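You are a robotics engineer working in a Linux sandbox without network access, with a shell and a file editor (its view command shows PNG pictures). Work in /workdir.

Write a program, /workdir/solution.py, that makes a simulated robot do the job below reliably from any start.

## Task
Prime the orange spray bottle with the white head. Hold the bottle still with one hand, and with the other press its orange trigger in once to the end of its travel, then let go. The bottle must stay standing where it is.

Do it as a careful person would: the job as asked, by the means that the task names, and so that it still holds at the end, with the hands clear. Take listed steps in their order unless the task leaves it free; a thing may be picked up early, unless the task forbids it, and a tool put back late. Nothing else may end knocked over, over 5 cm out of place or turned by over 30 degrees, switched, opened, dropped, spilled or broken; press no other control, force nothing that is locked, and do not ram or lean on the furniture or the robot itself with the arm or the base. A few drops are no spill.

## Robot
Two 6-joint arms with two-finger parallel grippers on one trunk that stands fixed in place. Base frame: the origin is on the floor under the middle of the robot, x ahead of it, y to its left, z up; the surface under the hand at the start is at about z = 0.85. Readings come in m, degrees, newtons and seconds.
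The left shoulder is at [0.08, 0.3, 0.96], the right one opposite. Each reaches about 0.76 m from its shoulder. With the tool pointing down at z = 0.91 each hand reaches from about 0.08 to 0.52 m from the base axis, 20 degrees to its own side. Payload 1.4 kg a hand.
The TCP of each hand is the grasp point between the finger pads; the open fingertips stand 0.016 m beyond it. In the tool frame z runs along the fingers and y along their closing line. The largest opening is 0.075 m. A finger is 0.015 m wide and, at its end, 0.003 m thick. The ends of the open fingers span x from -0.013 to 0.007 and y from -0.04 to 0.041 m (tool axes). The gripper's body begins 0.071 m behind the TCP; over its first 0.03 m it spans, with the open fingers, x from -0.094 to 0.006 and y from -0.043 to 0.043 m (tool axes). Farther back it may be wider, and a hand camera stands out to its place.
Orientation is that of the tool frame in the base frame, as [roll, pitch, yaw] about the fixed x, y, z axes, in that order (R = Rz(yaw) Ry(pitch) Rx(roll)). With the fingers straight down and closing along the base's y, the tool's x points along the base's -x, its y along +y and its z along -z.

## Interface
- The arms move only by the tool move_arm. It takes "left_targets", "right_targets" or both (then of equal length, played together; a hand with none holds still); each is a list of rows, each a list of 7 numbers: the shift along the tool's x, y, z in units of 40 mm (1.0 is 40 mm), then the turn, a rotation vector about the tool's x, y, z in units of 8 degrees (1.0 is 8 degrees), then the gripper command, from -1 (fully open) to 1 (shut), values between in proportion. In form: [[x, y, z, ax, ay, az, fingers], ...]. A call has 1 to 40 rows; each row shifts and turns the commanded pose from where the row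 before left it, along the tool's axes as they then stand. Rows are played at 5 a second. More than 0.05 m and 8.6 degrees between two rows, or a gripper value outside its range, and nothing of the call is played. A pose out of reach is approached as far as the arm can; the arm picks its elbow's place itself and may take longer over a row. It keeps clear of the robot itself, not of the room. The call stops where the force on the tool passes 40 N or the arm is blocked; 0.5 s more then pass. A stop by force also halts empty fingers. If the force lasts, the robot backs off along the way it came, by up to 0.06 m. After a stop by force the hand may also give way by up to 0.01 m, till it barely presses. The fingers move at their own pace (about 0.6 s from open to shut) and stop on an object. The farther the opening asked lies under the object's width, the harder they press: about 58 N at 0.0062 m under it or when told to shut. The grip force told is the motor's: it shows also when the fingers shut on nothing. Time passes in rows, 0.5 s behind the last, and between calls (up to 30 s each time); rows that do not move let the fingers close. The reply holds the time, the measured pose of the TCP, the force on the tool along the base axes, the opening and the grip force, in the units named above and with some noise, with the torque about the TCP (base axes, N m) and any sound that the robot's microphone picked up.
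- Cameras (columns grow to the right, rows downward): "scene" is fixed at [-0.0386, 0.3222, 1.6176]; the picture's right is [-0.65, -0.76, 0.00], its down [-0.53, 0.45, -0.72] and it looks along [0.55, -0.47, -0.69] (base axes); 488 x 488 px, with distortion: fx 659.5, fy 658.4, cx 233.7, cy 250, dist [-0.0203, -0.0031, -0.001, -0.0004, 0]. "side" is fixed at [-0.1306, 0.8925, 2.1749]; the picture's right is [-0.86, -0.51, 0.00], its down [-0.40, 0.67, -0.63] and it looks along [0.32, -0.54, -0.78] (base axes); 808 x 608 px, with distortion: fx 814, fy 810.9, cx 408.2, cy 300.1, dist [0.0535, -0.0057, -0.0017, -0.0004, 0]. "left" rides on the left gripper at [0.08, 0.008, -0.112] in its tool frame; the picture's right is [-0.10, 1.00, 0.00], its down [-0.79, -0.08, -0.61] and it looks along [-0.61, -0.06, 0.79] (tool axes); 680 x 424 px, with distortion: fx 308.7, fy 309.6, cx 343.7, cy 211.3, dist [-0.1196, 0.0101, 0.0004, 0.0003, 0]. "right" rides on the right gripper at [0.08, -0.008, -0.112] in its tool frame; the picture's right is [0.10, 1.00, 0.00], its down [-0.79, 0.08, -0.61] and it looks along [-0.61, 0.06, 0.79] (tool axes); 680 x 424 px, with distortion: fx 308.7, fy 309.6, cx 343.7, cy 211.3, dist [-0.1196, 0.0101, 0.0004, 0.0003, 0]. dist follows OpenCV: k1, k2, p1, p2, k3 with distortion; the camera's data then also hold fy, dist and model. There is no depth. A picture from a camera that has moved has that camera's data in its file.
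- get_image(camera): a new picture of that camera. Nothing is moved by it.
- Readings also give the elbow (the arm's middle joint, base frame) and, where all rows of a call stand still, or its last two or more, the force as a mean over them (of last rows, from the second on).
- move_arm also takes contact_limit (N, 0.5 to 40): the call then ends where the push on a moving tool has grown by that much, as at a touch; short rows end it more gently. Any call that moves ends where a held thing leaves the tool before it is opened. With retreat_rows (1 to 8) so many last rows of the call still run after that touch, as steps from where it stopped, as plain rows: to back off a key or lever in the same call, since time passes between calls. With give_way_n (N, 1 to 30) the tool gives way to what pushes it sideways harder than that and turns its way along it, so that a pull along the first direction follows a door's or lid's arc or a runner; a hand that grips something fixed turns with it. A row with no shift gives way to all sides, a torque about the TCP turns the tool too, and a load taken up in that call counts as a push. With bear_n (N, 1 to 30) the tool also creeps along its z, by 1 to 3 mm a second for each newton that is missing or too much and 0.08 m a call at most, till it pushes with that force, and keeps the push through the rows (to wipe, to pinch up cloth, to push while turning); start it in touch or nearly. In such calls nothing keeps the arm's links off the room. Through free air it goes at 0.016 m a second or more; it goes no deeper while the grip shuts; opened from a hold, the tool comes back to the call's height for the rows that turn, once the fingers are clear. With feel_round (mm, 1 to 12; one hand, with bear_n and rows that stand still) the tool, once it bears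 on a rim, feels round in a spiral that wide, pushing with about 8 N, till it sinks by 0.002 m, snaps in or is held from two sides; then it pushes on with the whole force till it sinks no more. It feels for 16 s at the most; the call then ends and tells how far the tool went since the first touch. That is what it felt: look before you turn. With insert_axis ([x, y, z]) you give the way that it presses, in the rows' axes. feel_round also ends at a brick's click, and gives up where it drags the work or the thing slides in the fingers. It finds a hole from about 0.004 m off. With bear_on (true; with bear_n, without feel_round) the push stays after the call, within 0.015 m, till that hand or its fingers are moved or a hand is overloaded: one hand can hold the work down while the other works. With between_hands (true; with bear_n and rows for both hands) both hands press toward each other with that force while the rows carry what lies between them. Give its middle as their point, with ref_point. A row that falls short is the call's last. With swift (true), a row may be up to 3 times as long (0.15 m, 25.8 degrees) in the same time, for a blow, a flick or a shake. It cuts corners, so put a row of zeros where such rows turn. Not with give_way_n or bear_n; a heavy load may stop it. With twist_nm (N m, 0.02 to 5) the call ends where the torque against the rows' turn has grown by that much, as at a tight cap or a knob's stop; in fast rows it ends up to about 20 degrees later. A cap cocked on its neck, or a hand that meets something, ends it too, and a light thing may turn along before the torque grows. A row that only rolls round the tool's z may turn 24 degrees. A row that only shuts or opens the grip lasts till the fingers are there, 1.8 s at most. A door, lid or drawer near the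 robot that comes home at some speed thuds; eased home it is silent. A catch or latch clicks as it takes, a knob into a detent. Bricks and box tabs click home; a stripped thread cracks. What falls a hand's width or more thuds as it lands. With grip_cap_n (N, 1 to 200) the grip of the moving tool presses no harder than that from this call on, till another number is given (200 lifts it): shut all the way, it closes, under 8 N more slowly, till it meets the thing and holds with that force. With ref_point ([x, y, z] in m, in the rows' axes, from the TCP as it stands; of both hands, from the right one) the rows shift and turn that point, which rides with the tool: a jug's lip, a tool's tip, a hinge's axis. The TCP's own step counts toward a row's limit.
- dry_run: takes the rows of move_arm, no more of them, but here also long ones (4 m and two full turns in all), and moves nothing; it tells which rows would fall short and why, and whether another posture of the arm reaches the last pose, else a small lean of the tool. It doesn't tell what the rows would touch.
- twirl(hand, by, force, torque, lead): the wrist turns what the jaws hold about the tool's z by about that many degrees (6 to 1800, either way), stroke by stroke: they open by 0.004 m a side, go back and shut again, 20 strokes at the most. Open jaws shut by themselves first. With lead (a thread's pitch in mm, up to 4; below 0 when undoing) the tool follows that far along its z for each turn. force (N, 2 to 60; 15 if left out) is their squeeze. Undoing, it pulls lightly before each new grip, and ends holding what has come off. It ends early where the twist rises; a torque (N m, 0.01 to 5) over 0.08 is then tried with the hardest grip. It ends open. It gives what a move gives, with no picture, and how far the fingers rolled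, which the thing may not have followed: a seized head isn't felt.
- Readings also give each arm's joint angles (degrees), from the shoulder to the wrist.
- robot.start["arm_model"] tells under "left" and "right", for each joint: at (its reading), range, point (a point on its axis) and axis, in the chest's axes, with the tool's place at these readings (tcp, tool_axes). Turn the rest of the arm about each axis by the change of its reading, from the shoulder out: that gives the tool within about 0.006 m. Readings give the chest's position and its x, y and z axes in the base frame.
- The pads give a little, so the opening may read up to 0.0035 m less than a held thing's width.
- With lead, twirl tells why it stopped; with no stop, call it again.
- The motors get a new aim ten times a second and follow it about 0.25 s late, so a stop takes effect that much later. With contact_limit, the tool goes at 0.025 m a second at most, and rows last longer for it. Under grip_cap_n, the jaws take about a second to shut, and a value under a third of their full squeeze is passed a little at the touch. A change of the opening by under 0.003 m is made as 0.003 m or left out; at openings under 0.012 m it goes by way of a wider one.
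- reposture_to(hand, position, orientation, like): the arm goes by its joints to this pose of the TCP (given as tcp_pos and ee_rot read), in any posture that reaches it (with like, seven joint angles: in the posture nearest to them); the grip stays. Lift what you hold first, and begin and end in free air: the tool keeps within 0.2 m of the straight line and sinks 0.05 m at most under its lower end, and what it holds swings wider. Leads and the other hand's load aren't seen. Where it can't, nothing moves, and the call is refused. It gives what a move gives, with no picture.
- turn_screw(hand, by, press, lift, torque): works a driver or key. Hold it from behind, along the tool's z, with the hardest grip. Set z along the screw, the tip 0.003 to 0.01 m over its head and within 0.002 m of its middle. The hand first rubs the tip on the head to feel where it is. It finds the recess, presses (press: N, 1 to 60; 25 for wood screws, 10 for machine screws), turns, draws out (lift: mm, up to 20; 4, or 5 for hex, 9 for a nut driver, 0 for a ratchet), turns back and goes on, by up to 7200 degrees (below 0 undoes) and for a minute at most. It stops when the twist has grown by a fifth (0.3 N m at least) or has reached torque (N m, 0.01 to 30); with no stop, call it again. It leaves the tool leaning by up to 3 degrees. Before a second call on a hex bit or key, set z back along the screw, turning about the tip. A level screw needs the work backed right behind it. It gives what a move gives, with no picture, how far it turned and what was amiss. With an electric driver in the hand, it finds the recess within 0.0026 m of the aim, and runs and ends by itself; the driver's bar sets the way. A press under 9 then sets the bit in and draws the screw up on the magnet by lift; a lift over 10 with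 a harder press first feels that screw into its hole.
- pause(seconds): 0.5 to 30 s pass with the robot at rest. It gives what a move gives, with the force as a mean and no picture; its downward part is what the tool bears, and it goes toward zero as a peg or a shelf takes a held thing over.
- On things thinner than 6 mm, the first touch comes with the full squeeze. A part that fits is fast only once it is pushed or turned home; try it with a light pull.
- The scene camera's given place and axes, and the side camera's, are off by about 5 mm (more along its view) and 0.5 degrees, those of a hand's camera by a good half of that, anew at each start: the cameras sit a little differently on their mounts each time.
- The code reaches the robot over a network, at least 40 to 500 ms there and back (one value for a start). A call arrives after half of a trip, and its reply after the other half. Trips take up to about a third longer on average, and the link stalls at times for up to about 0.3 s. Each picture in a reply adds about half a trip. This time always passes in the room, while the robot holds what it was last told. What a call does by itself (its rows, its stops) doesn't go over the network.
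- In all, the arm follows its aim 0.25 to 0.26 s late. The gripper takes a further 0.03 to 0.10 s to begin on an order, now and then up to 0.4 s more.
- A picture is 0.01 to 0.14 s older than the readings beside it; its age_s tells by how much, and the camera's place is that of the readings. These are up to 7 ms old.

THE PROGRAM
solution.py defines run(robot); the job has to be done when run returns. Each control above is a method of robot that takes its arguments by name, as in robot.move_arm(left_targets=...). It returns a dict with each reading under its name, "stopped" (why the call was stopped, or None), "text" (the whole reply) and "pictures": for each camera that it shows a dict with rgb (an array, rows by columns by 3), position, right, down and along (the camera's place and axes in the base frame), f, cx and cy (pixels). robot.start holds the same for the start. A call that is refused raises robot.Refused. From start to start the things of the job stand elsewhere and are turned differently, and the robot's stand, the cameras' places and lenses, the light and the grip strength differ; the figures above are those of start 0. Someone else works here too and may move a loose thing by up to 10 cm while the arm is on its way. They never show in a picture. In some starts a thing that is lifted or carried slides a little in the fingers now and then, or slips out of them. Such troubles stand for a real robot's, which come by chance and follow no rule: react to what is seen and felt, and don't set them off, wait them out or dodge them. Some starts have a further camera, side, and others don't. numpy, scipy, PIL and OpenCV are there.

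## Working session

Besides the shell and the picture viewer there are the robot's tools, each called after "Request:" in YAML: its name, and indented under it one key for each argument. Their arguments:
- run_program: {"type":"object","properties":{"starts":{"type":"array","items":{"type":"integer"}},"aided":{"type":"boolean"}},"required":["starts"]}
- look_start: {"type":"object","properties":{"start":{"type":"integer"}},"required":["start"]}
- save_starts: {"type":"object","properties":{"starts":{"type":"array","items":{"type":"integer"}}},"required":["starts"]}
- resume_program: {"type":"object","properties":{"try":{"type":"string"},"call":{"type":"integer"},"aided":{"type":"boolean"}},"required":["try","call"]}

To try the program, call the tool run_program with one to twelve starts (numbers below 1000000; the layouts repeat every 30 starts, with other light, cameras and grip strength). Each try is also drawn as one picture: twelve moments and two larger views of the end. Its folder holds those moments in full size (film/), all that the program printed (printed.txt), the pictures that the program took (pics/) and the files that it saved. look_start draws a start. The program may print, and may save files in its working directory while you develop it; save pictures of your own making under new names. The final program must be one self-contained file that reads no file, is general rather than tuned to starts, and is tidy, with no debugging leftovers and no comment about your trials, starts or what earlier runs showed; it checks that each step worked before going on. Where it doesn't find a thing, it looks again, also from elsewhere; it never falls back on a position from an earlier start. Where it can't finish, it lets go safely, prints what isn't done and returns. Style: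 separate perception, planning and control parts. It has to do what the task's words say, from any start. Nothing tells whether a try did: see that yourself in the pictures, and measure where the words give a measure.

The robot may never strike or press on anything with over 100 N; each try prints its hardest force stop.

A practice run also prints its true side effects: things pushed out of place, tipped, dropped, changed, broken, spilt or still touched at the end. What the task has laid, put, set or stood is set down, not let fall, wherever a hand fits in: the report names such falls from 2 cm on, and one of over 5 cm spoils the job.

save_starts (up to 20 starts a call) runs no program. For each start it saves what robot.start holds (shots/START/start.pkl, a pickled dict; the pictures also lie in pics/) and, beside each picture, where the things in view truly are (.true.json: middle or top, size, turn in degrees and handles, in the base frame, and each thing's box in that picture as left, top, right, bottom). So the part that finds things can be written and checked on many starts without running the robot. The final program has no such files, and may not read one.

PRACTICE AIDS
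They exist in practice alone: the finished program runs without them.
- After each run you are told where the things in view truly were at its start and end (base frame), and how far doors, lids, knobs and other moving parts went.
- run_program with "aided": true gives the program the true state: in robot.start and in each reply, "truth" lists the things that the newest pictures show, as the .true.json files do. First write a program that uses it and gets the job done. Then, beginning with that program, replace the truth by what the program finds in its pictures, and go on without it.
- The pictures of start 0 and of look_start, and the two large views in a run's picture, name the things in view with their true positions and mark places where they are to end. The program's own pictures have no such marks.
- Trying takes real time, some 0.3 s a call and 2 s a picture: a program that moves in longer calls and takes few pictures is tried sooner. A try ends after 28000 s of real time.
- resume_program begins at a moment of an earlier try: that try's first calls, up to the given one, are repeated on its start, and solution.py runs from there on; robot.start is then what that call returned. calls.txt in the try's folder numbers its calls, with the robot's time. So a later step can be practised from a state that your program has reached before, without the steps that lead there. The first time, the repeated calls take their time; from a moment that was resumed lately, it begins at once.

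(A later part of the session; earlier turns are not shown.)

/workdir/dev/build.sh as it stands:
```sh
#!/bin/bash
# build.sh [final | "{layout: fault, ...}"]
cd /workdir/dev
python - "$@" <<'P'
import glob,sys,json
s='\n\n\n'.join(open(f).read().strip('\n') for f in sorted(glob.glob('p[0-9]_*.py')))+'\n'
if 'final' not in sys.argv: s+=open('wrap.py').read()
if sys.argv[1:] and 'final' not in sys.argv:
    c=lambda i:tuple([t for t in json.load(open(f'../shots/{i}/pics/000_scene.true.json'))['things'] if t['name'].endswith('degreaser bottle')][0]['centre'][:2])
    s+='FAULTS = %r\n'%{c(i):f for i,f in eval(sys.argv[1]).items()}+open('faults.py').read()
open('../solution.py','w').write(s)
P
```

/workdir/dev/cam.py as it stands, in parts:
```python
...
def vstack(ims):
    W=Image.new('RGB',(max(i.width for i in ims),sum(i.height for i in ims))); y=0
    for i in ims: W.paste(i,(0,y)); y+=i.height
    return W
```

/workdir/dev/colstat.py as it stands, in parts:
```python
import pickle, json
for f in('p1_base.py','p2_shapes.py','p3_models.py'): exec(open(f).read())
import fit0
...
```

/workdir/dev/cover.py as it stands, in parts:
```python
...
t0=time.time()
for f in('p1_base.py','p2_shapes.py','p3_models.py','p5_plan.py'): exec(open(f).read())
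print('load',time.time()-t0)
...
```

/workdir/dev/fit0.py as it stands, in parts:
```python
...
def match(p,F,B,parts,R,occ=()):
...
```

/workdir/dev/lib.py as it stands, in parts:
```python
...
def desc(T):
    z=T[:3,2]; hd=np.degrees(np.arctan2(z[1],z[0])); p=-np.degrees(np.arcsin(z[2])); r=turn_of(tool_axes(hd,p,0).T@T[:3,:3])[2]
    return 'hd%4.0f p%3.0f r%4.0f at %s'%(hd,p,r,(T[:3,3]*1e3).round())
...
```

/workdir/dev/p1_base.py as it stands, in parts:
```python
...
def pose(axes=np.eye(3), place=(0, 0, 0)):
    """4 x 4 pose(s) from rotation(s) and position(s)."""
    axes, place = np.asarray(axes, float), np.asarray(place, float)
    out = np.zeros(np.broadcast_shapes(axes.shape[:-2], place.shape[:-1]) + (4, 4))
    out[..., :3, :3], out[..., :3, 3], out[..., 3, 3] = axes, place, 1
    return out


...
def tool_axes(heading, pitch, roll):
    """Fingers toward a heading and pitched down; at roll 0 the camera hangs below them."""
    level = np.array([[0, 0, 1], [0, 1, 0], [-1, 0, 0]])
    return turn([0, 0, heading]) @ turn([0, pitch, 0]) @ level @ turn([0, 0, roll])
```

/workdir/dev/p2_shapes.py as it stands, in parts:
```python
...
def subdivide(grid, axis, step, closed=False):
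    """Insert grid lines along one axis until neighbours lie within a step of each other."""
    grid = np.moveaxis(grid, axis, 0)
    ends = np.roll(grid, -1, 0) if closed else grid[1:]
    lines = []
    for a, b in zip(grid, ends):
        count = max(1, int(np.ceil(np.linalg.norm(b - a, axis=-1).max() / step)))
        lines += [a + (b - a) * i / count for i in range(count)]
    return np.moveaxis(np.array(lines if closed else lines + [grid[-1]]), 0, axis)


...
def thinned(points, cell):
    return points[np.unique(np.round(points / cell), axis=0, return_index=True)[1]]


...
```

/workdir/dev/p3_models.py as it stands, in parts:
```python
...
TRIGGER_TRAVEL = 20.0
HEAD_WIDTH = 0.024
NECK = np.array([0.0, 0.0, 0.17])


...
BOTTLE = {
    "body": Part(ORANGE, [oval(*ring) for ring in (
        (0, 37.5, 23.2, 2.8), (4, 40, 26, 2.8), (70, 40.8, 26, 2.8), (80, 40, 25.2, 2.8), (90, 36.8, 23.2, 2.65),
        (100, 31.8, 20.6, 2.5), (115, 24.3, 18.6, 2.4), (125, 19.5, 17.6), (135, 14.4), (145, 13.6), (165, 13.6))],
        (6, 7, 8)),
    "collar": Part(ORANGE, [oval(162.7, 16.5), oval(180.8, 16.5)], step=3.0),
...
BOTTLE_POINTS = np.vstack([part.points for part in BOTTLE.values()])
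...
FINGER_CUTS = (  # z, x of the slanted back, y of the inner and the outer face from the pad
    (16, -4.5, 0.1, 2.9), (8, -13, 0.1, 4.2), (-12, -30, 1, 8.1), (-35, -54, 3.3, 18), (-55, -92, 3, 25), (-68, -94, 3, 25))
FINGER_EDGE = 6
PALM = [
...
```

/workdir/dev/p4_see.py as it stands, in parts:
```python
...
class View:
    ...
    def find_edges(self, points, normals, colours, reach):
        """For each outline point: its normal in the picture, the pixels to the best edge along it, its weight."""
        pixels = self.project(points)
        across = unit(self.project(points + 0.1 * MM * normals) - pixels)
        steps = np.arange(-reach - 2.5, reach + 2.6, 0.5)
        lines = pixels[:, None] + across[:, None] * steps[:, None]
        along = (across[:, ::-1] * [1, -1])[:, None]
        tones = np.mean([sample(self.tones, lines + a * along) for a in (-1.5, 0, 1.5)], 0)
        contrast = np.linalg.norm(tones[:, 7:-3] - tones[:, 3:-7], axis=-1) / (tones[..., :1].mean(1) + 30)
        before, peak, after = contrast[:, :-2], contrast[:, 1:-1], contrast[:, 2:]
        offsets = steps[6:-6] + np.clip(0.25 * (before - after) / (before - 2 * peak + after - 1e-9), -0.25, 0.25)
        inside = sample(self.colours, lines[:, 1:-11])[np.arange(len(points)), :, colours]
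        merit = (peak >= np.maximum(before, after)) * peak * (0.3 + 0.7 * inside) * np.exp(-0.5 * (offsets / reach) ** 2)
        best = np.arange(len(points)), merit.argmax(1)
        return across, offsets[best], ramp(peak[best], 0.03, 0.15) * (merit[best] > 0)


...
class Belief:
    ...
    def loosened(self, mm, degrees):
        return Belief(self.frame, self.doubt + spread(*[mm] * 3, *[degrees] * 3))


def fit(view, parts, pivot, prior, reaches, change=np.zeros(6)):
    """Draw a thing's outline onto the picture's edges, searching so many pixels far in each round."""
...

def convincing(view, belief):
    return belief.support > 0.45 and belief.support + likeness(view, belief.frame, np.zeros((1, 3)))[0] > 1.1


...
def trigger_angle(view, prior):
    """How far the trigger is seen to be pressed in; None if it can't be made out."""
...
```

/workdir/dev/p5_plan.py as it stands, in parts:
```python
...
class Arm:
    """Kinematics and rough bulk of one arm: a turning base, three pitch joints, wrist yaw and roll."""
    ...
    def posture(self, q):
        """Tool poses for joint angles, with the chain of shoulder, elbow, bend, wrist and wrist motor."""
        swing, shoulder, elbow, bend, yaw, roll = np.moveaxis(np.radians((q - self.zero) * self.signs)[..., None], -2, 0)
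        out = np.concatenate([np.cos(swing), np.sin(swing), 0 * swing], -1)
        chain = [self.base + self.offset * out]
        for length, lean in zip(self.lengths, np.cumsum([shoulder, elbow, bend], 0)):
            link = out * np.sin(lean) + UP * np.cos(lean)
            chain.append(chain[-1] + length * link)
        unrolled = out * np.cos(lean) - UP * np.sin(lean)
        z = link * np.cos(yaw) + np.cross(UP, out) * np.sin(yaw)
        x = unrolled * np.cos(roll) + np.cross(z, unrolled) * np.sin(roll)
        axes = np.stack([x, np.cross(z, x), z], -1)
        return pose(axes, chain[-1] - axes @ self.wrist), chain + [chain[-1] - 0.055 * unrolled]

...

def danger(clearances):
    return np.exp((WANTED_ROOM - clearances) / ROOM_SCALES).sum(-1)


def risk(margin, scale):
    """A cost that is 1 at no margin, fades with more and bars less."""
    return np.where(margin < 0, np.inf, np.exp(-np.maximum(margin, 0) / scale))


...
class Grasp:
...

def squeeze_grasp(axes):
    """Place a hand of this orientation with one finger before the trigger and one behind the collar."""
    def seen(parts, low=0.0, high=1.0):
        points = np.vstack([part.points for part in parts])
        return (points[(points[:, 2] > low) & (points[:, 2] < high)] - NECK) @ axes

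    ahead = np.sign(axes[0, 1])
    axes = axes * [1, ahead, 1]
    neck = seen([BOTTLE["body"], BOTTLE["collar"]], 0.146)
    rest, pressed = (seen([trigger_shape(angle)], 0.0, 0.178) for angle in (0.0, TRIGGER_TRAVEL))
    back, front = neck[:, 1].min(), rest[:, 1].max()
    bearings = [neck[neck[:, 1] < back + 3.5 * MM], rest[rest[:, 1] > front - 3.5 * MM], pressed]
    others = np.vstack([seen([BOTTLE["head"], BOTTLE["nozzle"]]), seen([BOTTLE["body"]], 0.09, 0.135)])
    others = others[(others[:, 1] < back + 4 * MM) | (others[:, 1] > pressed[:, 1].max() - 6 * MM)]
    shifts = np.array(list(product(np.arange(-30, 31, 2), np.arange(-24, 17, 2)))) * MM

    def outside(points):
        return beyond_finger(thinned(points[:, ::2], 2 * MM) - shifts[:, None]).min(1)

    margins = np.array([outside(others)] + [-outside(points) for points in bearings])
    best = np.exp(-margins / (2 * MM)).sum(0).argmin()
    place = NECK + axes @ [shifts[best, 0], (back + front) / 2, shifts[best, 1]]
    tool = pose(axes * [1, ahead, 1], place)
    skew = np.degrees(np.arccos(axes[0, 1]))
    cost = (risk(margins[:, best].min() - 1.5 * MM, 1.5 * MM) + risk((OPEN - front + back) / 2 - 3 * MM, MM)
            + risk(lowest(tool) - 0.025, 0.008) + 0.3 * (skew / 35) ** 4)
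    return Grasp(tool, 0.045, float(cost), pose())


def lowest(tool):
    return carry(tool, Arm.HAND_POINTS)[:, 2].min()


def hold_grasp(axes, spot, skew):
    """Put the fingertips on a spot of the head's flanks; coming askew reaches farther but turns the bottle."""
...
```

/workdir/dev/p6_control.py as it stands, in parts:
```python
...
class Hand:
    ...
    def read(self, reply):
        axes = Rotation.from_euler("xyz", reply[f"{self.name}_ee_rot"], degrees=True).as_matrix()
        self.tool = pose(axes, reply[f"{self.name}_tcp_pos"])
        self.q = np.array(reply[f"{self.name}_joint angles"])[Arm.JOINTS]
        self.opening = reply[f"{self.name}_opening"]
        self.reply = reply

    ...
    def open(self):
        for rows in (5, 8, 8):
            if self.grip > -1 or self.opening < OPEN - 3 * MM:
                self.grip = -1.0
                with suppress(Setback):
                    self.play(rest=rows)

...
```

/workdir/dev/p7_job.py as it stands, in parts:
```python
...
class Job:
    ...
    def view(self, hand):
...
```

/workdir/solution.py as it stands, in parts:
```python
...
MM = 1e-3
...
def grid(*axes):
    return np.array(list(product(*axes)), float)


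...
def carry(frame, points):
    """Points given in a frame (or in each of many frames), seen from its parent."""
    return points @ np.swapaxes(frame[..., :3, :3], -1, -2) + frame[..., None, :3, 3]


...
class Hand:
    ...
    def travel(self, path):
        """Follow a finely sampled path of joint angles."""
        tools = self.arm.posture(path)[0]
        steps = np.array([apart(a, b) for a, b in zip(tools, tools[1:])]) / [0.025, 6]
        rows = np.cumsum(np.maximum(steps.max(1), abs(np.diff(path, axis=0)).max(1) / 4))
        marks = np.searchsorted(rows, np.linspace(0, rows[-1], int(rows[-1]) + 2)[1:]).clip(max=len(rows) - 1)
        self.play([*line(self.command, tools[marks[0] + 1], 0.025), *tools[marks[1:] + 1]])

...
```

View /workdir/dev/m1.png

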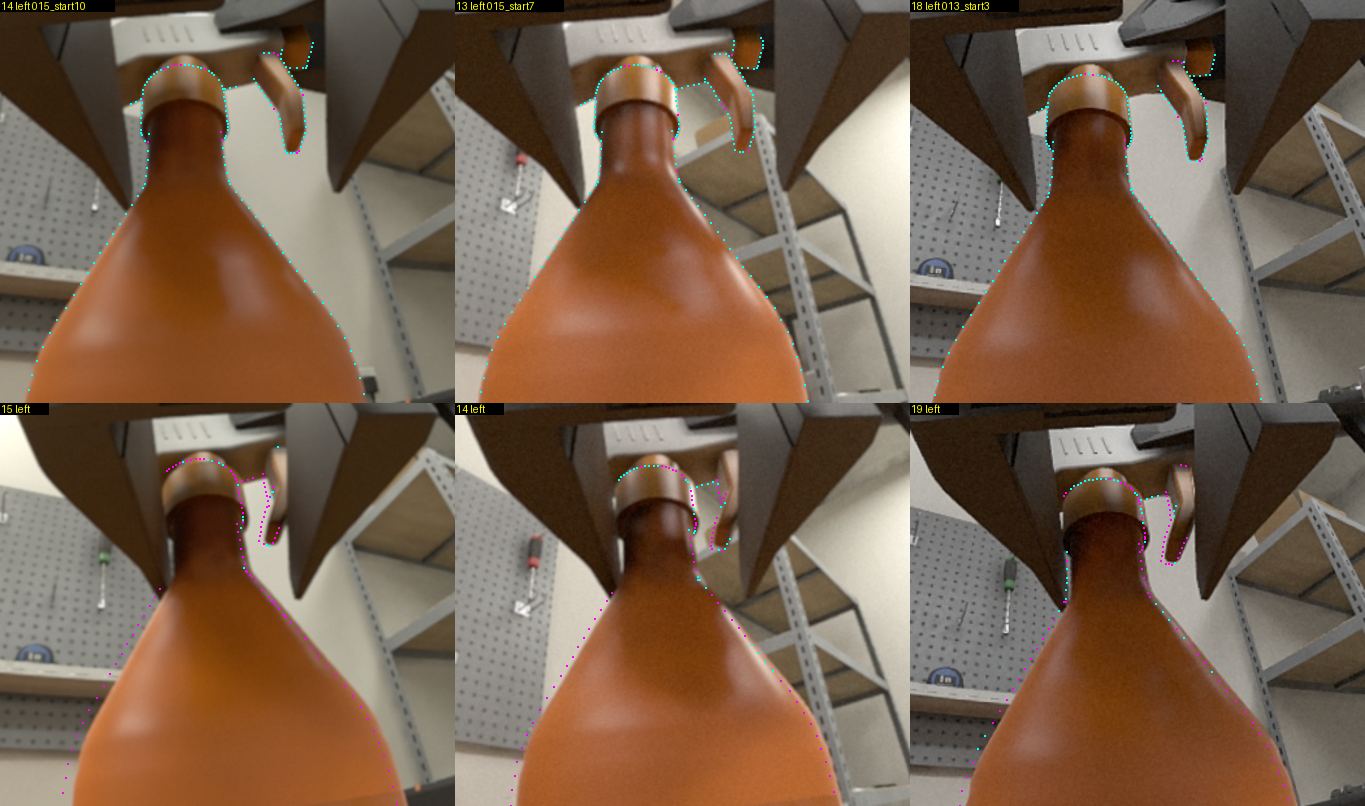

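```bash
cd /workdir/dev; python - <<'E'
from lib import *
import re
np.set_printoptions(suppress=True,linewidth=200,precision=1)
rows=[]
for f in sorted(glob.glob('../runs/0[01][0-9]_*/detail.txt')):
    L=open(f).read().split('\n'); last=None
    for l in L:
        if ' look ' in l: last=l
        m=re.match(r'SHUT (\w+) \(30,\) (0.0[3-6]\d*)',l)
        if m: rows.append((last.split('|')[1],m.group(2),f[8:19]))
for r in sorted(rows,key=lambda r:(r[0].split('r')[1][:4].strip().lstrip('-')[:2]>'12',abs(int(r[0][3:7]))//6,r[1])): print(*r)
src=open('p5_plan.py').read(); a=src.index('def squeeze_grasp'); b=src.index('def lowest')
exec(src[a:b].replace('return Grasp(tool, 0.045, float(cost), pose())','return tool,cost,margins[:,best]*1e3'))
for hd,p,r in [(86,0,0),(92,0,0),(98,0,0),(104,7,0),(110,7,0),(110,0,0),(116,30,180)]:
    t,c,m=squeeze_grasp(tool_axes(hd,p,r)); print(desc(t),'%.2f'%c,'others/neck/rest/pressed',m)
E
```

```text
 hd -86 p  0 r  -0 at [ 15.6   5.  144.4] 0.043 009_start4/
 hd  86 p -0 r  -0 at [ 16.   -5.6 142.4] 0.0448 015_start10
 hd  86 p  0 r  -1 at [ 15.3  -5.7 142. ] 0.0456 015_start7/
 hd  86 p -0 r   0 at [ 15.5  -5.7 143. ] 0.0466 011_start24
 hd  86 p  0 r   0 at [ 14.7  -4.  143.2] 0.0496 009_start10
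 hd  86 p  0 r  -0 at [ 15.8  -4.  143.6] 0.0499 012_start24
 hd  86 p -0 r   0 at [ 15.5  -4.2 144.7] 0.0506 013_start3/
 hd  92 p  0 r  -0 at [ 15.6  -3.5 144.9] 0.0488 011_start25
 hd -92 p -0 r  -0 at [ 16.7   4.2 145. ] 0.049 013_start6/
 hd -92 p  0 r   0 at [ 14.5   2.5 146. ] 0.0494 009_start5/
 hd -92 p -0 r  -0 at [ 16.8   4.8 146.8] 0.0495 010_start17
 hd -92 p -0 r  -0 at [ 14.5   7.  148.8] 0.0495 011_start29
 hd -92 p  0 r   0 at [ 15.2   3.3 145.3] 0.0499 009_start15
 hd -92 p -0 r  -0 at [ 16.9   3.2 145.7] 0.05 009_start6/
 hd  92 p  0 r  -0 at [ 16.2  -3.3 146.1] 0.0504 009_start13
 hd -92 p  0 r  -0 at [ 16.5   3.8 146.3] 0.0505 009_start9/
 hd  92 p  0 r   0 at [ 17.   -3.4 145.2] 0.0508 009_start7/
 hd  92 p  0 r  -1 at [ 16.1  -2.  146. ] 0.0508 010_start16
 hd -92 p -0 r  -0 at [ 16.9   2.9 148.3] 0.0511 012_start4/
 hd -92 p  0 r   1 at [ 15.1   3.8 148.3] 0.0512 015_start9/
 hd -92 p  0 r   0 at [ 15.7   3.1 146.3] 0.0513 009_start12
 hd  91 p  0 r   0 at [ 16.1  -4.1 147.6] 0.0514 011_start27
 hd -92 p  0 r   0 at [ 15.3   3.1 147. ] 0.0515 012_start29
 hd -98 p  0 r   0 at [ 16.    1.4 147.6] 0.0508 011_start28
 hd -98 p -1 r  12 at [ 19.7   5.6 156.8] 0.0539 010_start19
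 hd 104 p  7 r  -0 at [ 17.4  -2.4 148.8] 0.0511 010_start18
 hd 103 p  7 r  -0 at [ 17.6  -2.8 149.6] 0.0518 010_start21
 hd-111 p  7 r   0 at [ 16.8   1.2 146.5] 0.0497 015_start14
 hd-110 p  8 r   0 at [ 16.8   0.9 144.5] 0.0498 010_start14
 hd-110 p  7 r  -0 at [ 16.7   2.2 145. ] 0.0501 015_start8/
 hd-110 p  0 r  -0 at [ 15.9  -3.7 146.3] 0.0502 013_start5/
 hd-110 p  7 r  -0 at [ 16.9   0.7 146.7] 0.0503 009_start8/
 hd-110 p  7 r   0 at [ 17.4   2.1 145.6] 0.0503 013_start0/
 hd-110 p  7 r   0 at [ 15.3   2.3 146.7] 0.0503 013_start1/
 hd-110 p  7 r   0 at [ 17.1   1.5 147.1] 0.0504 012_start14
 hd 111 p  7 r  -0 at [ 16.5  -1.5 145.1] 0.0505 011_start23
 hd 110 p  7 r  -0 at [ 16.   -1.  147.2] 0.0512 009_start11
 hd-110 p  7 r   0 at [ 18.8   0.5 145.2] 0.0513 015_start2/
 hd 110 p  7 r  -0 at [ 15.8  -1.3 147.7] 0.0521 011_start41
 hd -93 p 30 r 180 at [ 14.6  -1.6 158.8] 0.0488 010_start22
 hd -92 p 20 r-179 at [ 15.8   0.7 162.9] 0.0491 010_start20
 hd-116 p 29 r 179 at [ 11.7 -10.4 160.7] 0.0485 011_start26
hd  86 p -0 r   0 at [ 15.  -5. 144.] 0.26 others/neck/rest/pressed [6.1 9.6 6.3 6.9]
hd  92 p -0 r   0 at [ 16.  -3. 146.] 0.20 others/neck/rest/pressed [7.2 9.  9.  9.2]
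hd  98 p -0 r   0 at [ 16.  -2. 148.] 0.18 others/neck/rest/pressed [ 8.4  9.5  8.  12.2]
hd 104 p  7 r   0 at [ 16.  -1. 148.] 0.12 others/neck/rest/pressed [ 7.6 10.4 10.5 14.5]
hd 110 p  7 r  -0 at [ 17.  -1. 147.] 0.13 others/neck/rest/pressed [ 7.   8.9 10.9 14.3]
hd 110 p -0 r   0 at [ 15.   3. 148.] 0.17 others/neck/rest/pressed [ 9.8 10.7 13.9 16.2]
hd 116 p 30 r 180 at [ 13.   7. 163.] 0.12 others/neck/rest/pressed [12.4 11.1 16.1 16.9]
```

```bash
cd /workdir/dev; ./build.sh final; cd ..; awk 'length>120{print FILENAME": "FNR": "length}' solution.py; python -m pyflakes solution.py 2>&1 | head; python - <<'E'
import ast,re
s=open('solution.py').read(); t=ast.parse(s)
names=set()
for n in ast.walk(t):
    if isinstance(n,(ast.FunctionDef,ast.ClassDef)): names.add(n.name)
    if isinstance(n,ast.Name) and isinstance(n.ctx,ast.Store): names.add(n.id)
    if isinstance(n,ast.Attribute) and isinstance(n.ctx,ast.Store): names.add(n.attr)
    if isinstance(n,ast.alias): names.add(n.asname or n.name)
print([n for n in sorted(names) if len(re.findall(r'\b'+n+r'\b',s))<2]); print(len(s.split('\n')))
E
grep -n "\.skin\|\.normals\|DARK\|search_near\|\.settled\|BOTTLE_POINTS" solution.py; sed -n '/^# -* control/,$p' solution.py
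```

```text
solution.py: 223: 124
solution.py: 317: 121
solution.py: 529: 121
python3.13: No module named pyflakes
['run', 'skin']
1165
91:ORANGE, WHITE, DARK = range(3)
122:        self.skin, self.normals = centres.reshape(-1, 3), faces.reshape(-1, 3)
208:BOTTLE_POINTS = np.vstack([part.points for part in BOTTLE.values()])
209:COARSE_BOTTLE = cKDTree(thinned(BOTTLE_POINTS, 0.008))
226:    Part(DARK, [rectangle(z, (-94, 6), (-43, 43)) for z in (-63, -101)], step=6.0),
227:    Part(DARK, [oval(z, 29, corners=12) + [-44, 0, 0] for z in (-101, -190)], step=8.0),
228:    Part(DARK, [rectangle(z, (-20, 80), (-14, 14)) for z in (-115, -135)], step=8.0),
230:CAMERA_CASE = Part(DARK, [rectangle(z, (72, 102), (-20, 20)) for z in (-106, -138)], step=8.0)
236:    return [Part(DARK, [rectangle(z, (back, FINGER_EDGE), (side * (half + inner), side * (half + outer)))
425:def search_near(view, guess, depths=range(-30, 31, 15), headings=(-8, 0, 8)):
437:        seen = search_near(view, pose(place=foot), range(-120, 121, 30), range(0, 360, 15))
448:        belief = max(belief, search_near(view, prior.frame) or belief, key=lambda found: found.support)
676:    points = carry(inverse(squeeze.tool) @ hold.settled, hand_tree(HEAD_WIDTH).data)
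945:            belief = search_near(view, hand.bottle.frame)
# ----------------------------------------------------------------------------- control

class Setback(Exception):
    """A step did not work out; the hands can back off and try again."""


class Lost(Setback):
    """The bottle is not seen where it was."""


class Hand:
    """Drives one arm, and keeps where this arm's own readings put the bottle."""

    ROWS_PER_CALL = 40
    FRICTION = (0.2, 0.7, 0.4, 0.45, 0.3, 0.3)    # a first guess at the degrees by which each joint trails

    def __init__(self, robot, name):
        self.robot, self.name = robot, name
        self.arm = Arm(robot.start, name)
        self.read(robot.start)
        self.command, self.grip = self.tool, -1.0
        self.friction = np.array(self.FRICTION)
        self.mount_error = mount_error(robot.start["pictures"][name], self.tool, self.opening)
        self.bottle, self.seen_from = None, None
        self.way_back = []

    def read(self, reply):
        axes = Rotation.from_euler("xyz", reply[f"{self.name}_ee_rot"], degrees=True).as_matrix()
        self.tool = pose(axes, reply[f"{self.name}_tcp_pos"])
        self.q = np.array(reply[f"{self.name}_joint angles"])[Arm.JOINTS]
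        self.opening = reply[f"{self.name}_opening"]
        self.reply = reply

    def heard(self, sound):
        return sound in str(self.reply.get("heard"))

    def play(self, poses=(), rest=1, **options):
        """Command a row to each pose, then some rows at rest."""
        poses = [*poses] + [poses[-1] if len(poses) else self.command] * rest
        for first in range(0, len(poses), self.ROWS_PER_CALL):
            chunk = np.array([self.command, *poses[first:first + self.ROWS_PER_CALL]])
            rows = [[*(step[:3, 3] / 0.04), *(turn_of(step[:3, :3]) / 8), self.grip]
                    for step in inverse(chunk[:-1]) @ chunk[1:]]
            try:
                reply = self.robot.move_arm(**{f"{self.name}_targets": np.round(rows, 5).tolist()}, **options)
            except self.robot.Refused as refusal:
                raise Setback(f"a move of the {self.name} arm was refused ({refusal})") from refusal
            self.read(reply)
            self.command = chunk[-1]
            distance, angle = apart(self.command, self.tool)
            if reply["stopped"] or "out of reach" in reply["text"] or distance > 0.04 or angle > 12:
                self.command = self.tool
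                raise Setback(f"the {self.name} arm did not get through ({reply['stopped'] or 'it fell short'})")

    def travel(self, path):
        """Follow a finely sampled path of joint angles."""
        tools = self.arm.posture(path)[0]
        steps = np.array([apart(a, b) for a, b in zip(tools, tools[1:])]) / [0.025, 6]
        rows = np.cumsum(np.maximum(steps.max(1), abs(np.diff(path, axis=0)).max(1) / 4))
        marks = np.searchsorted(rows, np.linspace(0, rows[-1], int(rows[-1]) + 2)[1:]).clip(max=len(rows) - 1)
        self.play([*line(self.command, tools[marks[0] + 1], 0.025), *tools[marks[1:] + 1]])

    def still_to_go(self, goal):
        """The shift (mm) and turn that lead to a pose, along the tool's axes."""
        step = inverse(self.tool) @ goal
        return np.r_[step[:3, 3] / MM, turn_of(step[:3, :3])]

    def lag(self):
        """The degrees by which each joint stands short of its command."""
        commanded, reached = self.arm.joints(np.array([self.command, self.tool]))[0]
        return commanded - reached

    def slide(self, goal, step):
        """Go straight to a pose, with each joint's command leading by as much as friction holds it back."""
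        path = self.arm.joints(line(self.tool, goal, step))[0]
        miss = path[-1] - self.arm.joints(self.tool)[0]
        way, running, creeping = np.sign(miss), abs(miss) > 1, abs(miss) > 0.15
        unstick = np.maximum(0.8 * self.friction, way * self.lag())
        lead = np.select([running, creeping], [way * self.friction, way * unstick], self.lag())
        self.play(self.arm.posture(path + lead)[0])
        self.friction += 0.3 * running * (np.clip(way * self.lag(), 0, 1.3) - self.friction)

    def reach(self, goal, slack, step=0.008):
        """Go to a pose, and mend what is left beyond a slack (mm along each of the tool's axes)."""
        slack = np.r_[np.broadcast_to(slack, 3), 1.2, 1.2, 1.2]
        for gain in (1, 0.85, 0.85, 0.85, 0.85):
            mend = self.still_to_go(goal)
            mend *= gain * (abs(mend) > slack / 2)
            self.slide(self.tool @ pose(turn(mend[3:]), mend[:3] * MM), step)
            if (abs(self.still_to_go(goal)) < slack).all():
                return
        if (abs(self.still_to_go(goal)) > slack + 7).any():
            raise Setback(f"the {self.name} hand is held up")

    def shut(self, force):
        self.grip = 1.0
        self.play(rest=8, grip_cap_n=force)

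    def open(self):
        for rows in (5, 8, 8):
            if self.grip > -1 or self.opening < OPEN - 3 * MM:
                self.grip = -1.0
                with suppress(Setback):
                    self.play(rest=rows)

    def withdraw(self):
        """Open and go back along the way by which the hand came in."""
        self.open()
        while self.way_back:
            station = self.way_back.pop()
            with suppress(Setback):
                self.reach(station, (4, 3, 8) if len(self.way_back) > 2 else 15, 0.012)


# --------------------------------------------------------------------------------- job

class Impossible(Exception):
    """Trying again would not help."""


def has_moved(bottle, before):
    distance, angle = apart(bottle, before)
    return distance > 0.035 or angle > 20


class Job:
    ATTEMPTS = 8
    HOLD_FORCE, SQUEEZE_FORCES = 30, (30, 45)
    HOLD_SLACK, SQUEEZE_SLACK = (3.5, 1.5, 3.5), (2.0, 1.8, 2.5)

    def __init__(self, robot):
        self.robot = robot
        self.hands = {name: Hand(robot, name) for name in HANDS}
        self.arms = {name: hand.arm for name, hand in self.hands.items()}
        self.fixed_cameras = [name for name in robot.start["pictures"] if name not in HANDS]
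        self.squeezer, self.holder = self.hands.values()
        self.failed_grasps, self.failed_lookouts = [], []
        self.stand = None
        self.pressed = False

    def other(self, hand):
        return self.holder if hand is self.squeezer else self.squeezer

    # Looking

    def picture(self, camera):
        return self.robot.get_image(camera=camera)["pictures"][camera]

    def view(self, hand):
        picture, other = self.picture(hand.name), self.other(hand)
        if hand.mount_error is None:
            hand.mount_error = mount_error(picture, hand.tool, hand.opening)
        hands = [(hand.tool, hand.opening, 2 * MM)]
        if hand.seen_from is not None and other.seen_from is not None:
            hands.append((hand.bottle.frame @ inverse(other.bottle.frame) @ other.tool, other.opening, 5 * MM))
        return View(picture, hand.mount_error, hands)

    def look(self, hand):
        """Bring the hand's own idea of the bottle up to date; a setback if the bottle isn't where it was."""
        view = self.view(hand)
        if hand.seen_from is None:
            belief = search_near(view, hand.bottle.frame)
        else:
            distance, angle = apart(hand.tool, hand.seen_from)
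            belief = track(view, hand.bottle.loosened(1.5 + 70 * distance + 0.1 * angle, 0.5 + 20 * distance))
        if belief is None:
            raise Lost(f"the {hand.name} hand does not see the bottle where it was")
        hand.bottle, hand.seen_from = belief, hand.tool
        return view

    def sight(self):
        """The bottle as the fixed cameras show it now; None if none does."""
        found = [search_bench(View(self.picture(camera))) for camera in self.fixed_cameras]
        found = sorted(filter(None, found), key=lambda belief: -belief.support)
        if not found:
            return None
        distance, angle = apart(found[0].frame, found[-1].frame)
        agree = distance < 0.05 and angle < 20
        return Belief(blend(found[0].frame, found[-1].frame, 0.5 if agree else 0), found[0].doubt)

    def seek(self):
        """Look as the arms stand, then with them out of the way, then with each hand from above; None at worst."""
        belief = self.sight()
        for spread_out in (10, 35):
            if belief is None:
                self.rest_both(spread_out)
                belief = self.sight()
        for outward, hand in product((-10, -35, 10), self.hands.values()):
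            if belief is None:
                with suppress(Setback):
                    self.go(hand, perch(hand.arm, outward, 55, 0.26, 0.19))
                belief = survey(self.view(hand))
        return belief

    def find_bottle(self):
        for hand in self.hands.values():
            hand.seen_from = None
        belief = self.seek()
        if belief is None:
            raise Impossible("the bottle is nowhere to be seen")
        if self.stand is not None and has_moved(belief.frame, self.stand):
            self.failed_grasps, self.failed_lookouts = [], []
        self.stand = belief.frame
        for hand in self.hands.values():
            hand.bottle = belief

    # Moving through free air

    def surroundings(self, hand):
        """The bottle and the other arm's spheres, as this arm's readings would put them."""
        other = self.other(hand)
        centres, radii = other.arm.spheres(other.q)
        if hand.bottle is None:
            return None, (centres, radii)
        return hand.bottle.frame, (centres + neck_of(hand.bottle.frame) - neck_of(other.bottle.frame), radii)

    def path(self, hand, goal):
        path = plan_transit(hand.arm, hand.q, goal, *self.surroundings(hand))
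        if path is None:
            raise Setback(f"the {hand.name} arm finds no free path")
        return path

    def go(self, hand, goal):
        if abs(goal - hand.q).max() > 3:
            hand.travel(self.path(hand, goal))

    def approach(self, hand, goal):
        """Go to joint angles near the bottle, making sure on the way that it still stands where it was seen."""
        path = self.path(hand, goal)
        near = np.argmax(hand.arm.clearances(path, *self.surroundings(hand))[:, 0] < 0.12)
        if near > 1:
            hand.travel(path[:near])
        belief = self.sight()
        if belief is not None and has_moved(belief.frame, self.stand):
            raise Lost("the bottle has been moved")
        hand.travel(path[max(near - 1, 0):])

    def rest(self, hand, spread_out=10):
        self.go(hand, plan_rest(hand.arm, *self.surroundings(hand), spread_out))

    def rest_both(self, spread_out=10):
        for hand in (self.squeezer, self.holder):
            with suppress(Setback):
                self.rest(hand, spread_out)

    def go_to_lookout(self, hand, grasp):
        """Go where the hand sees its grasp from a safe distance, look, and give the way in from there."""
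        bottle, other = self.surroundings(hand)
        way = plan_way(hand.arm, bottle, grasp, other, self.failed_lookouts)
        if way is None:
            self.failed_grasps.append(grasp.tool)
            raise Setback(f"the {hand.name} arm has no way to the bottle")
        try:
            self.approach(hand, hand.arm.joints(bottle @ way[0])[0])
            hand.seen_from = None
            self.look(hand)
        except Setback:
            self.failed_lookouts.append(way[0])
            raise
        return way

    def choose_plan(self, earlier=None):
        """The best plan as things are known now; an earlier one stays unless it has become much worse."""
        state = self.arms, {name: hand.bottle.frame for name, hand in self.hands.items()}, self.failed_grasps
        plan = plan_grasps(*state)
        if plan is None:
            raise Impossible("the bottle stands where the two hands cannot both get at it")
        return earlier if earlier and earlier.cost(*state) < plan.cost(*state) + 0.3 else plan

    def take_posts(self):
        """Bring both hands to the lookouts of a plan that still holds after what they see there."""
        plan = self.choose_plan()
        for _ in range(3):
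            self.squeezer, self.holder = self.hands[plan.squeezer], self.hands[plan.holder]
            self.rest(self.holder)
            squeeze_way = self.go_to_lookout(self.squeezer, plan.squeeze)
            hold_way = self.go_to_lookout(self.holder, plan.hold)
            self.look(self.squeezer)
            earlier, plan = plan, self.choose_plan(plan)
            if plan is earlier:
                return plan, squeeze_way, hold_way
        raise Setback("no plan holds up at a closer look")

    # Working at the bottle

    def close_in(self, hand, way, last_stations, last_slack):
        """Go along a way and through some last poses in the bottle's frame, looking and correcting at each."""
        for station, slack in zip(way[1:] + last_stations, [7, 4, 3] + [last_slack] * len(last_stations)):
            hand.way_back.append(hand.tool)
            for bound in (1.4, 1.4, 1.7, 2.0, 2.5):
                hand.reach(hand.bottle.frame @ station, slack)
                self.look(hand)
                if (abs(hand.still_to_go(hand.bottle.frame @ station)[:3]) / slack).max() < bound:
                    break
            else:
                raise Setback(f"the {hand.name} hand does not get to its place at the bottle")

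    def hold(self, grasp, way):
        self.close_in(self.holder, way, [grasp.tool], self.HOLD_SLACK)
        self.holder.shut(self.HOLD_FORCE)
        self.check_hold()
        for hand in self.hands.values():
            hand.bottle = Belief(hand.bottle.frame @ grasp.drag, hand.bottle.doubt).loosened(3, 3)

    def check_hold(self):
        if not -5 * MM < self.holder.opening - HEAD_WIDTH < 3 * MM:
            raise Setback(f"the {self.holder.name} hand has not got the bottle's head between its fingers")

    def squeeze(self, grasp, way):
        hand = self.squeezer
        self.look(hand)
        self.close_in(hand, way, [grasp.tool @ shift(z=-back) for back in (0.028, 0.012, 0)], self.SQUEEZE_SLACK)
        self.holder.read(hand.reply)
        self.check_hold()
        self.press()

    def press(self):
        """One stroke, harder if need be, till the trigger is heard or seen to be at the end of its travel."""
        hand = self.squeezer
        for force in self.SQUEEZE_FORCES:
            try:
                hand.shut(force)
            finally:
                self.pressed = hand.heard("click")
            if self.pressed:
                return
        angle = trigger_angle(self.view(hand), hand.bottle.loosened(3, 2))
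        self.pressed = 0.038 < hand.opening < 0.057 if angle is None else angle > TRIGGER_TRAVEL - 2
        if not self.pressed:
            raise Setback("the trigger did not go in to the end of its travel")

    def attempt(self):
        self.find_bottle()
        plan, squeeze_way, hold_way = self.take_posts()
        for step, grasp, way in ((self.hold, plan.hold, hold_way), (self.squeeze, plan.squeeze, squeeze_way)):
            try:
                step(grasp, way)
            except Setback:
                self.failed_grasps.append(grasp.tool)
                raise

    def let_go(self):
        """The trigger first, so that the bottle is held for as long as fingers are around its neck."""
        self.squeezer.withdraw()
        self.holder.withdraw()

    def prime(self):
        for _ in range(self.ATTEMPTS):
            try:
                self.attempt()
            except Setback as setback:
                print(f"Backing off: {setback}.")
            finally:
                self.let_go()
            if self.pressed:
                return
        raise Impossible("every attempt has failed")

    def finish(self):
        """Take the hands away and tell what is amiss with the bottle."""
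        faults, angle = [], None
        with suppress(Lost):
            angle = trigger_angle(self.look(self.squeezer), self.squeezer.bottle)
        if angle is None or angle > 5:
            faults.append("the trigger is not seen to have sprung back")
        self.rest_both()
        belief = self.seek()
        if belief is None or has_moved(belief.frame, self.stand):
            faults.append("the bottle is not seen to stand where it stood")
        return faults


def run(robot):
    job = Job(robot)
    try:
        job.prime()
    except Impossible as reason:
        print(f"Not done: the trigger has not been pressed, because {reason}.")
        return
    faults = job.finish()
    print(f"The trigger was pressed once, but {' and '.join(faults)}." if faults else "The bottle is primed.")
```

```bash
cd /workdir/dev; python - <<'E'
import re
def sub(f,*pairs):
    s=open(f).read()
    for a,b in pairs:
        assert s.count(a)==1,(f,a,s.count(a)); s=s.replace(a,b)
    open(f,'w').write(s)
s=open('p2_shapes.py').read()
s=s.replace('"""Insert grid lines along one axis','"""Insert lines along one axis of a mesh'); s=re.sub(r'\bgrid\b','mesh',s)
s=s.replace("        self.skin, self.normals = centres.reshape(-1, 3), faces.reshape(-1, 3)\n","")
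open('p2_shapes.py','w').write(s)
sub('p3_models.py',
("""BOTTLE_POINTS = np.vstack([part.points for part in BOTTLE.values()])
COARSE_BOTTLE = cKDTree(thinned(BOTTLE_POINTS, 0.008))""","COARSE_BOTTLE = cKDTree(thinned(np.vstack([part.points for part in BOTTLE.values()]), 0.008))"),
("""    (16, -4.5, 0.1, 2.9), (8, -13, 0.1, 4.2), (-12, -30, 1, 8.1), (-35, -54, 3.3, 18), (-55, -92, 3, 25), (-68, -94, 3, 25))""",
"""    (16, -4.5, 0.1, 2.9), (8, -13, 0.1, 4.2), (-12, -30, 1, 8.1),
    (-35, -54, 3.3, 18), (-55, -92, 3, 25), (-68, -94, 3, 25))"""),
("""HEAD_WIDTH = 0.024
""","""HEAD_WIDTH = 0.024
PRESSED_SPAN = (0.038, 0.057)    # least and most from the back of the neck to the pressed trigger's face
"""))
sub('p4_see.py',
("""        merit = (peak >= np.maximum(before, after)) * peak * (0.3 + 0.7 * inside) * np.exp(-0.5 * (offsets / reach) ** 2)
""","""        nearness = np.exp(-0.5 * (offsets / reach) ** 2)
        merit = (peak >= np.maximum(before, after)) * peak * (0.3 + 0.7 * inside) * nearness
"""),
('''def convincing(view, belief):
''','''def convincing(view, belief):
    """Whether both the edges and the colours in a picture bear out a fit."""
'''))
sub('p5_plan.py',
("""        swing, shoulder, elbow, bend, yaw, roll = np.moveaxis(np.radians((q - self.zero) * self.signs)[..., None], -2, 0)
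""","""        angles = np.radians((q - self.zero) * self.signs)
        swing, shoulder, elbow, bend, yaw, roll = np.moveaxis(angles[..., None], -2, 0)
"""),
("    shifts = np.array(list(product(np.arange(-30, 31, 2), np.arange(-24, 17, 2)))) * MM\n","    shifts = grid(range(-30, 31, 2), range(-24, 17, 2)) * MM\n"),
('''def lowest(tool):
    return carry(tool, Arm.HAND_POINTS)[:, 2].min()


''',''),
('''    skew = np.degrees(np.arccos(axes[0, 1]))
''','''    skew, lowest = np.degrees(np.arccos(axes[0, 1])), carry(tool, Arm.HAND_POINTS)[:, 2].min()
'''),
("risk(lowest(tool) - 0.025","risk(lowest - 0.025"),
('''def danger(clearances):
''','''def danger(clearances):
    """A smooth cost that grows steeply as any room falls under what is wanted."""
'''))
sub('p7_job.py',
("""        angle = trigger_angle(self.view(hand), hand.bottle.loosened(3, 2))
        self.pressed = 0.038 < hand.opening < 0.057 if angle is None else angle > TRIGGER_TRAVEL - 2
""","""        angle = trigger_angle(self.view(hand), hand.bottle.loosened(3, 2))
        if angle is None:
            self.pressed = PRESSED_SPAN[0] < hand.opening < PRESSED_SPAN[1]
        else:
            self.pressed = angle > TRIGGER_TRAVEL - 2
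"""),
('''"""One stroke, harder if need be, till the trigger is heard or seen to be at the end of its travel."""''','''"""One stroke, harder if need be, till the trigger is heard, seen or felt to be at the end of its travel."""'''),
('''class Job:
''','''class Job:
    """The steps of the job in their order, each checked, with a fresh attempt after a setback."""

'''),
('''    def view(self, hand):
''','''    def view(self, hand):
        """A new picture from a hand, with both hands marked as far as they may hide the bottle."""
'''))
E
./build.sh final; cd ..; awk 'length>120{print FILENAME": "FNR": "length}' solution.py; python -c "import solution"; sed -n 1,30p solution.py; grep -n -i "start\b" solution.py; grep -n "print\|open(" solution.py; cp solution.py dev/old/solution_v4.py
```

```text
"""Prime a trigger spray bottle: one hand holds its head, the other squeezes the trigger.

The squeezing hand closes one finger on the trigger and the other on the back of the
collar, as a person's hand does, so that the stroke does not push the bottle over.

Parts: geometry, shapes, perception, planning, control, job.
Lengths are in metres and angles in degrees, except that shapes are written in millimetres.
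"""
from contextlib import suppress
from dataclasses import dataclass
from functools import lru_cache
from itertools import product

import cv2
import numpy as np
from scipy.optimize import minimize
from scipy.spatial import ConvexHull, cKDTree
from scipy.spatial.transform import Rotation

MM = 1e-3
BENCH_Z = 0.85
HANDS = ("left", "right")
UP = np.array([0.0, 0.0, 1.0])


# ---------------------------------------------------------------------------- geometry

def grid(*axes):
    return np.array(list(product(*axes)), float)

409:        start = Belief(pose(place=shifts[scores[i].argmax()]) @ guesses[i], doubt)
410:        found.append(fit(view, bottle_parts(), NECK, start, reaches))
490:    def __init__(self, start, hand):
491:        model = start["arm_model"][hand]
492:        chest = pose(np.array(start["chest axes"]).T, start["chest position"])
756:def plan_transit(arm, start, goal, bottle, other):
760:        return start + np.outer(share, goal - start), np.sin(np.pi * np.outer(share, orders)) / orders
771:    ends = arm.clearances(np.array([start, goal]), bottle, other)
802:        self.arm = Arm(robot.start, name)
803:        self.read(robot.start)
806:        self.mount_error = mount_error(robot.start["pictures"][name], self.tool, self.opening)
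920:        self.fixed_cameras = [name for name in robot.start["pictures"] if name not in HANDS]
882:    def open(self):
891:        self.open()
1141:                print(f"Backing off: {setback}.")
1167:        print(f"Not done: the trigger has not been pressed, because {reason}.")
1170:    print(f"The trigger was pressed once, but {' and '.join(faults)}." if faults else "The bottle is primed.")
```

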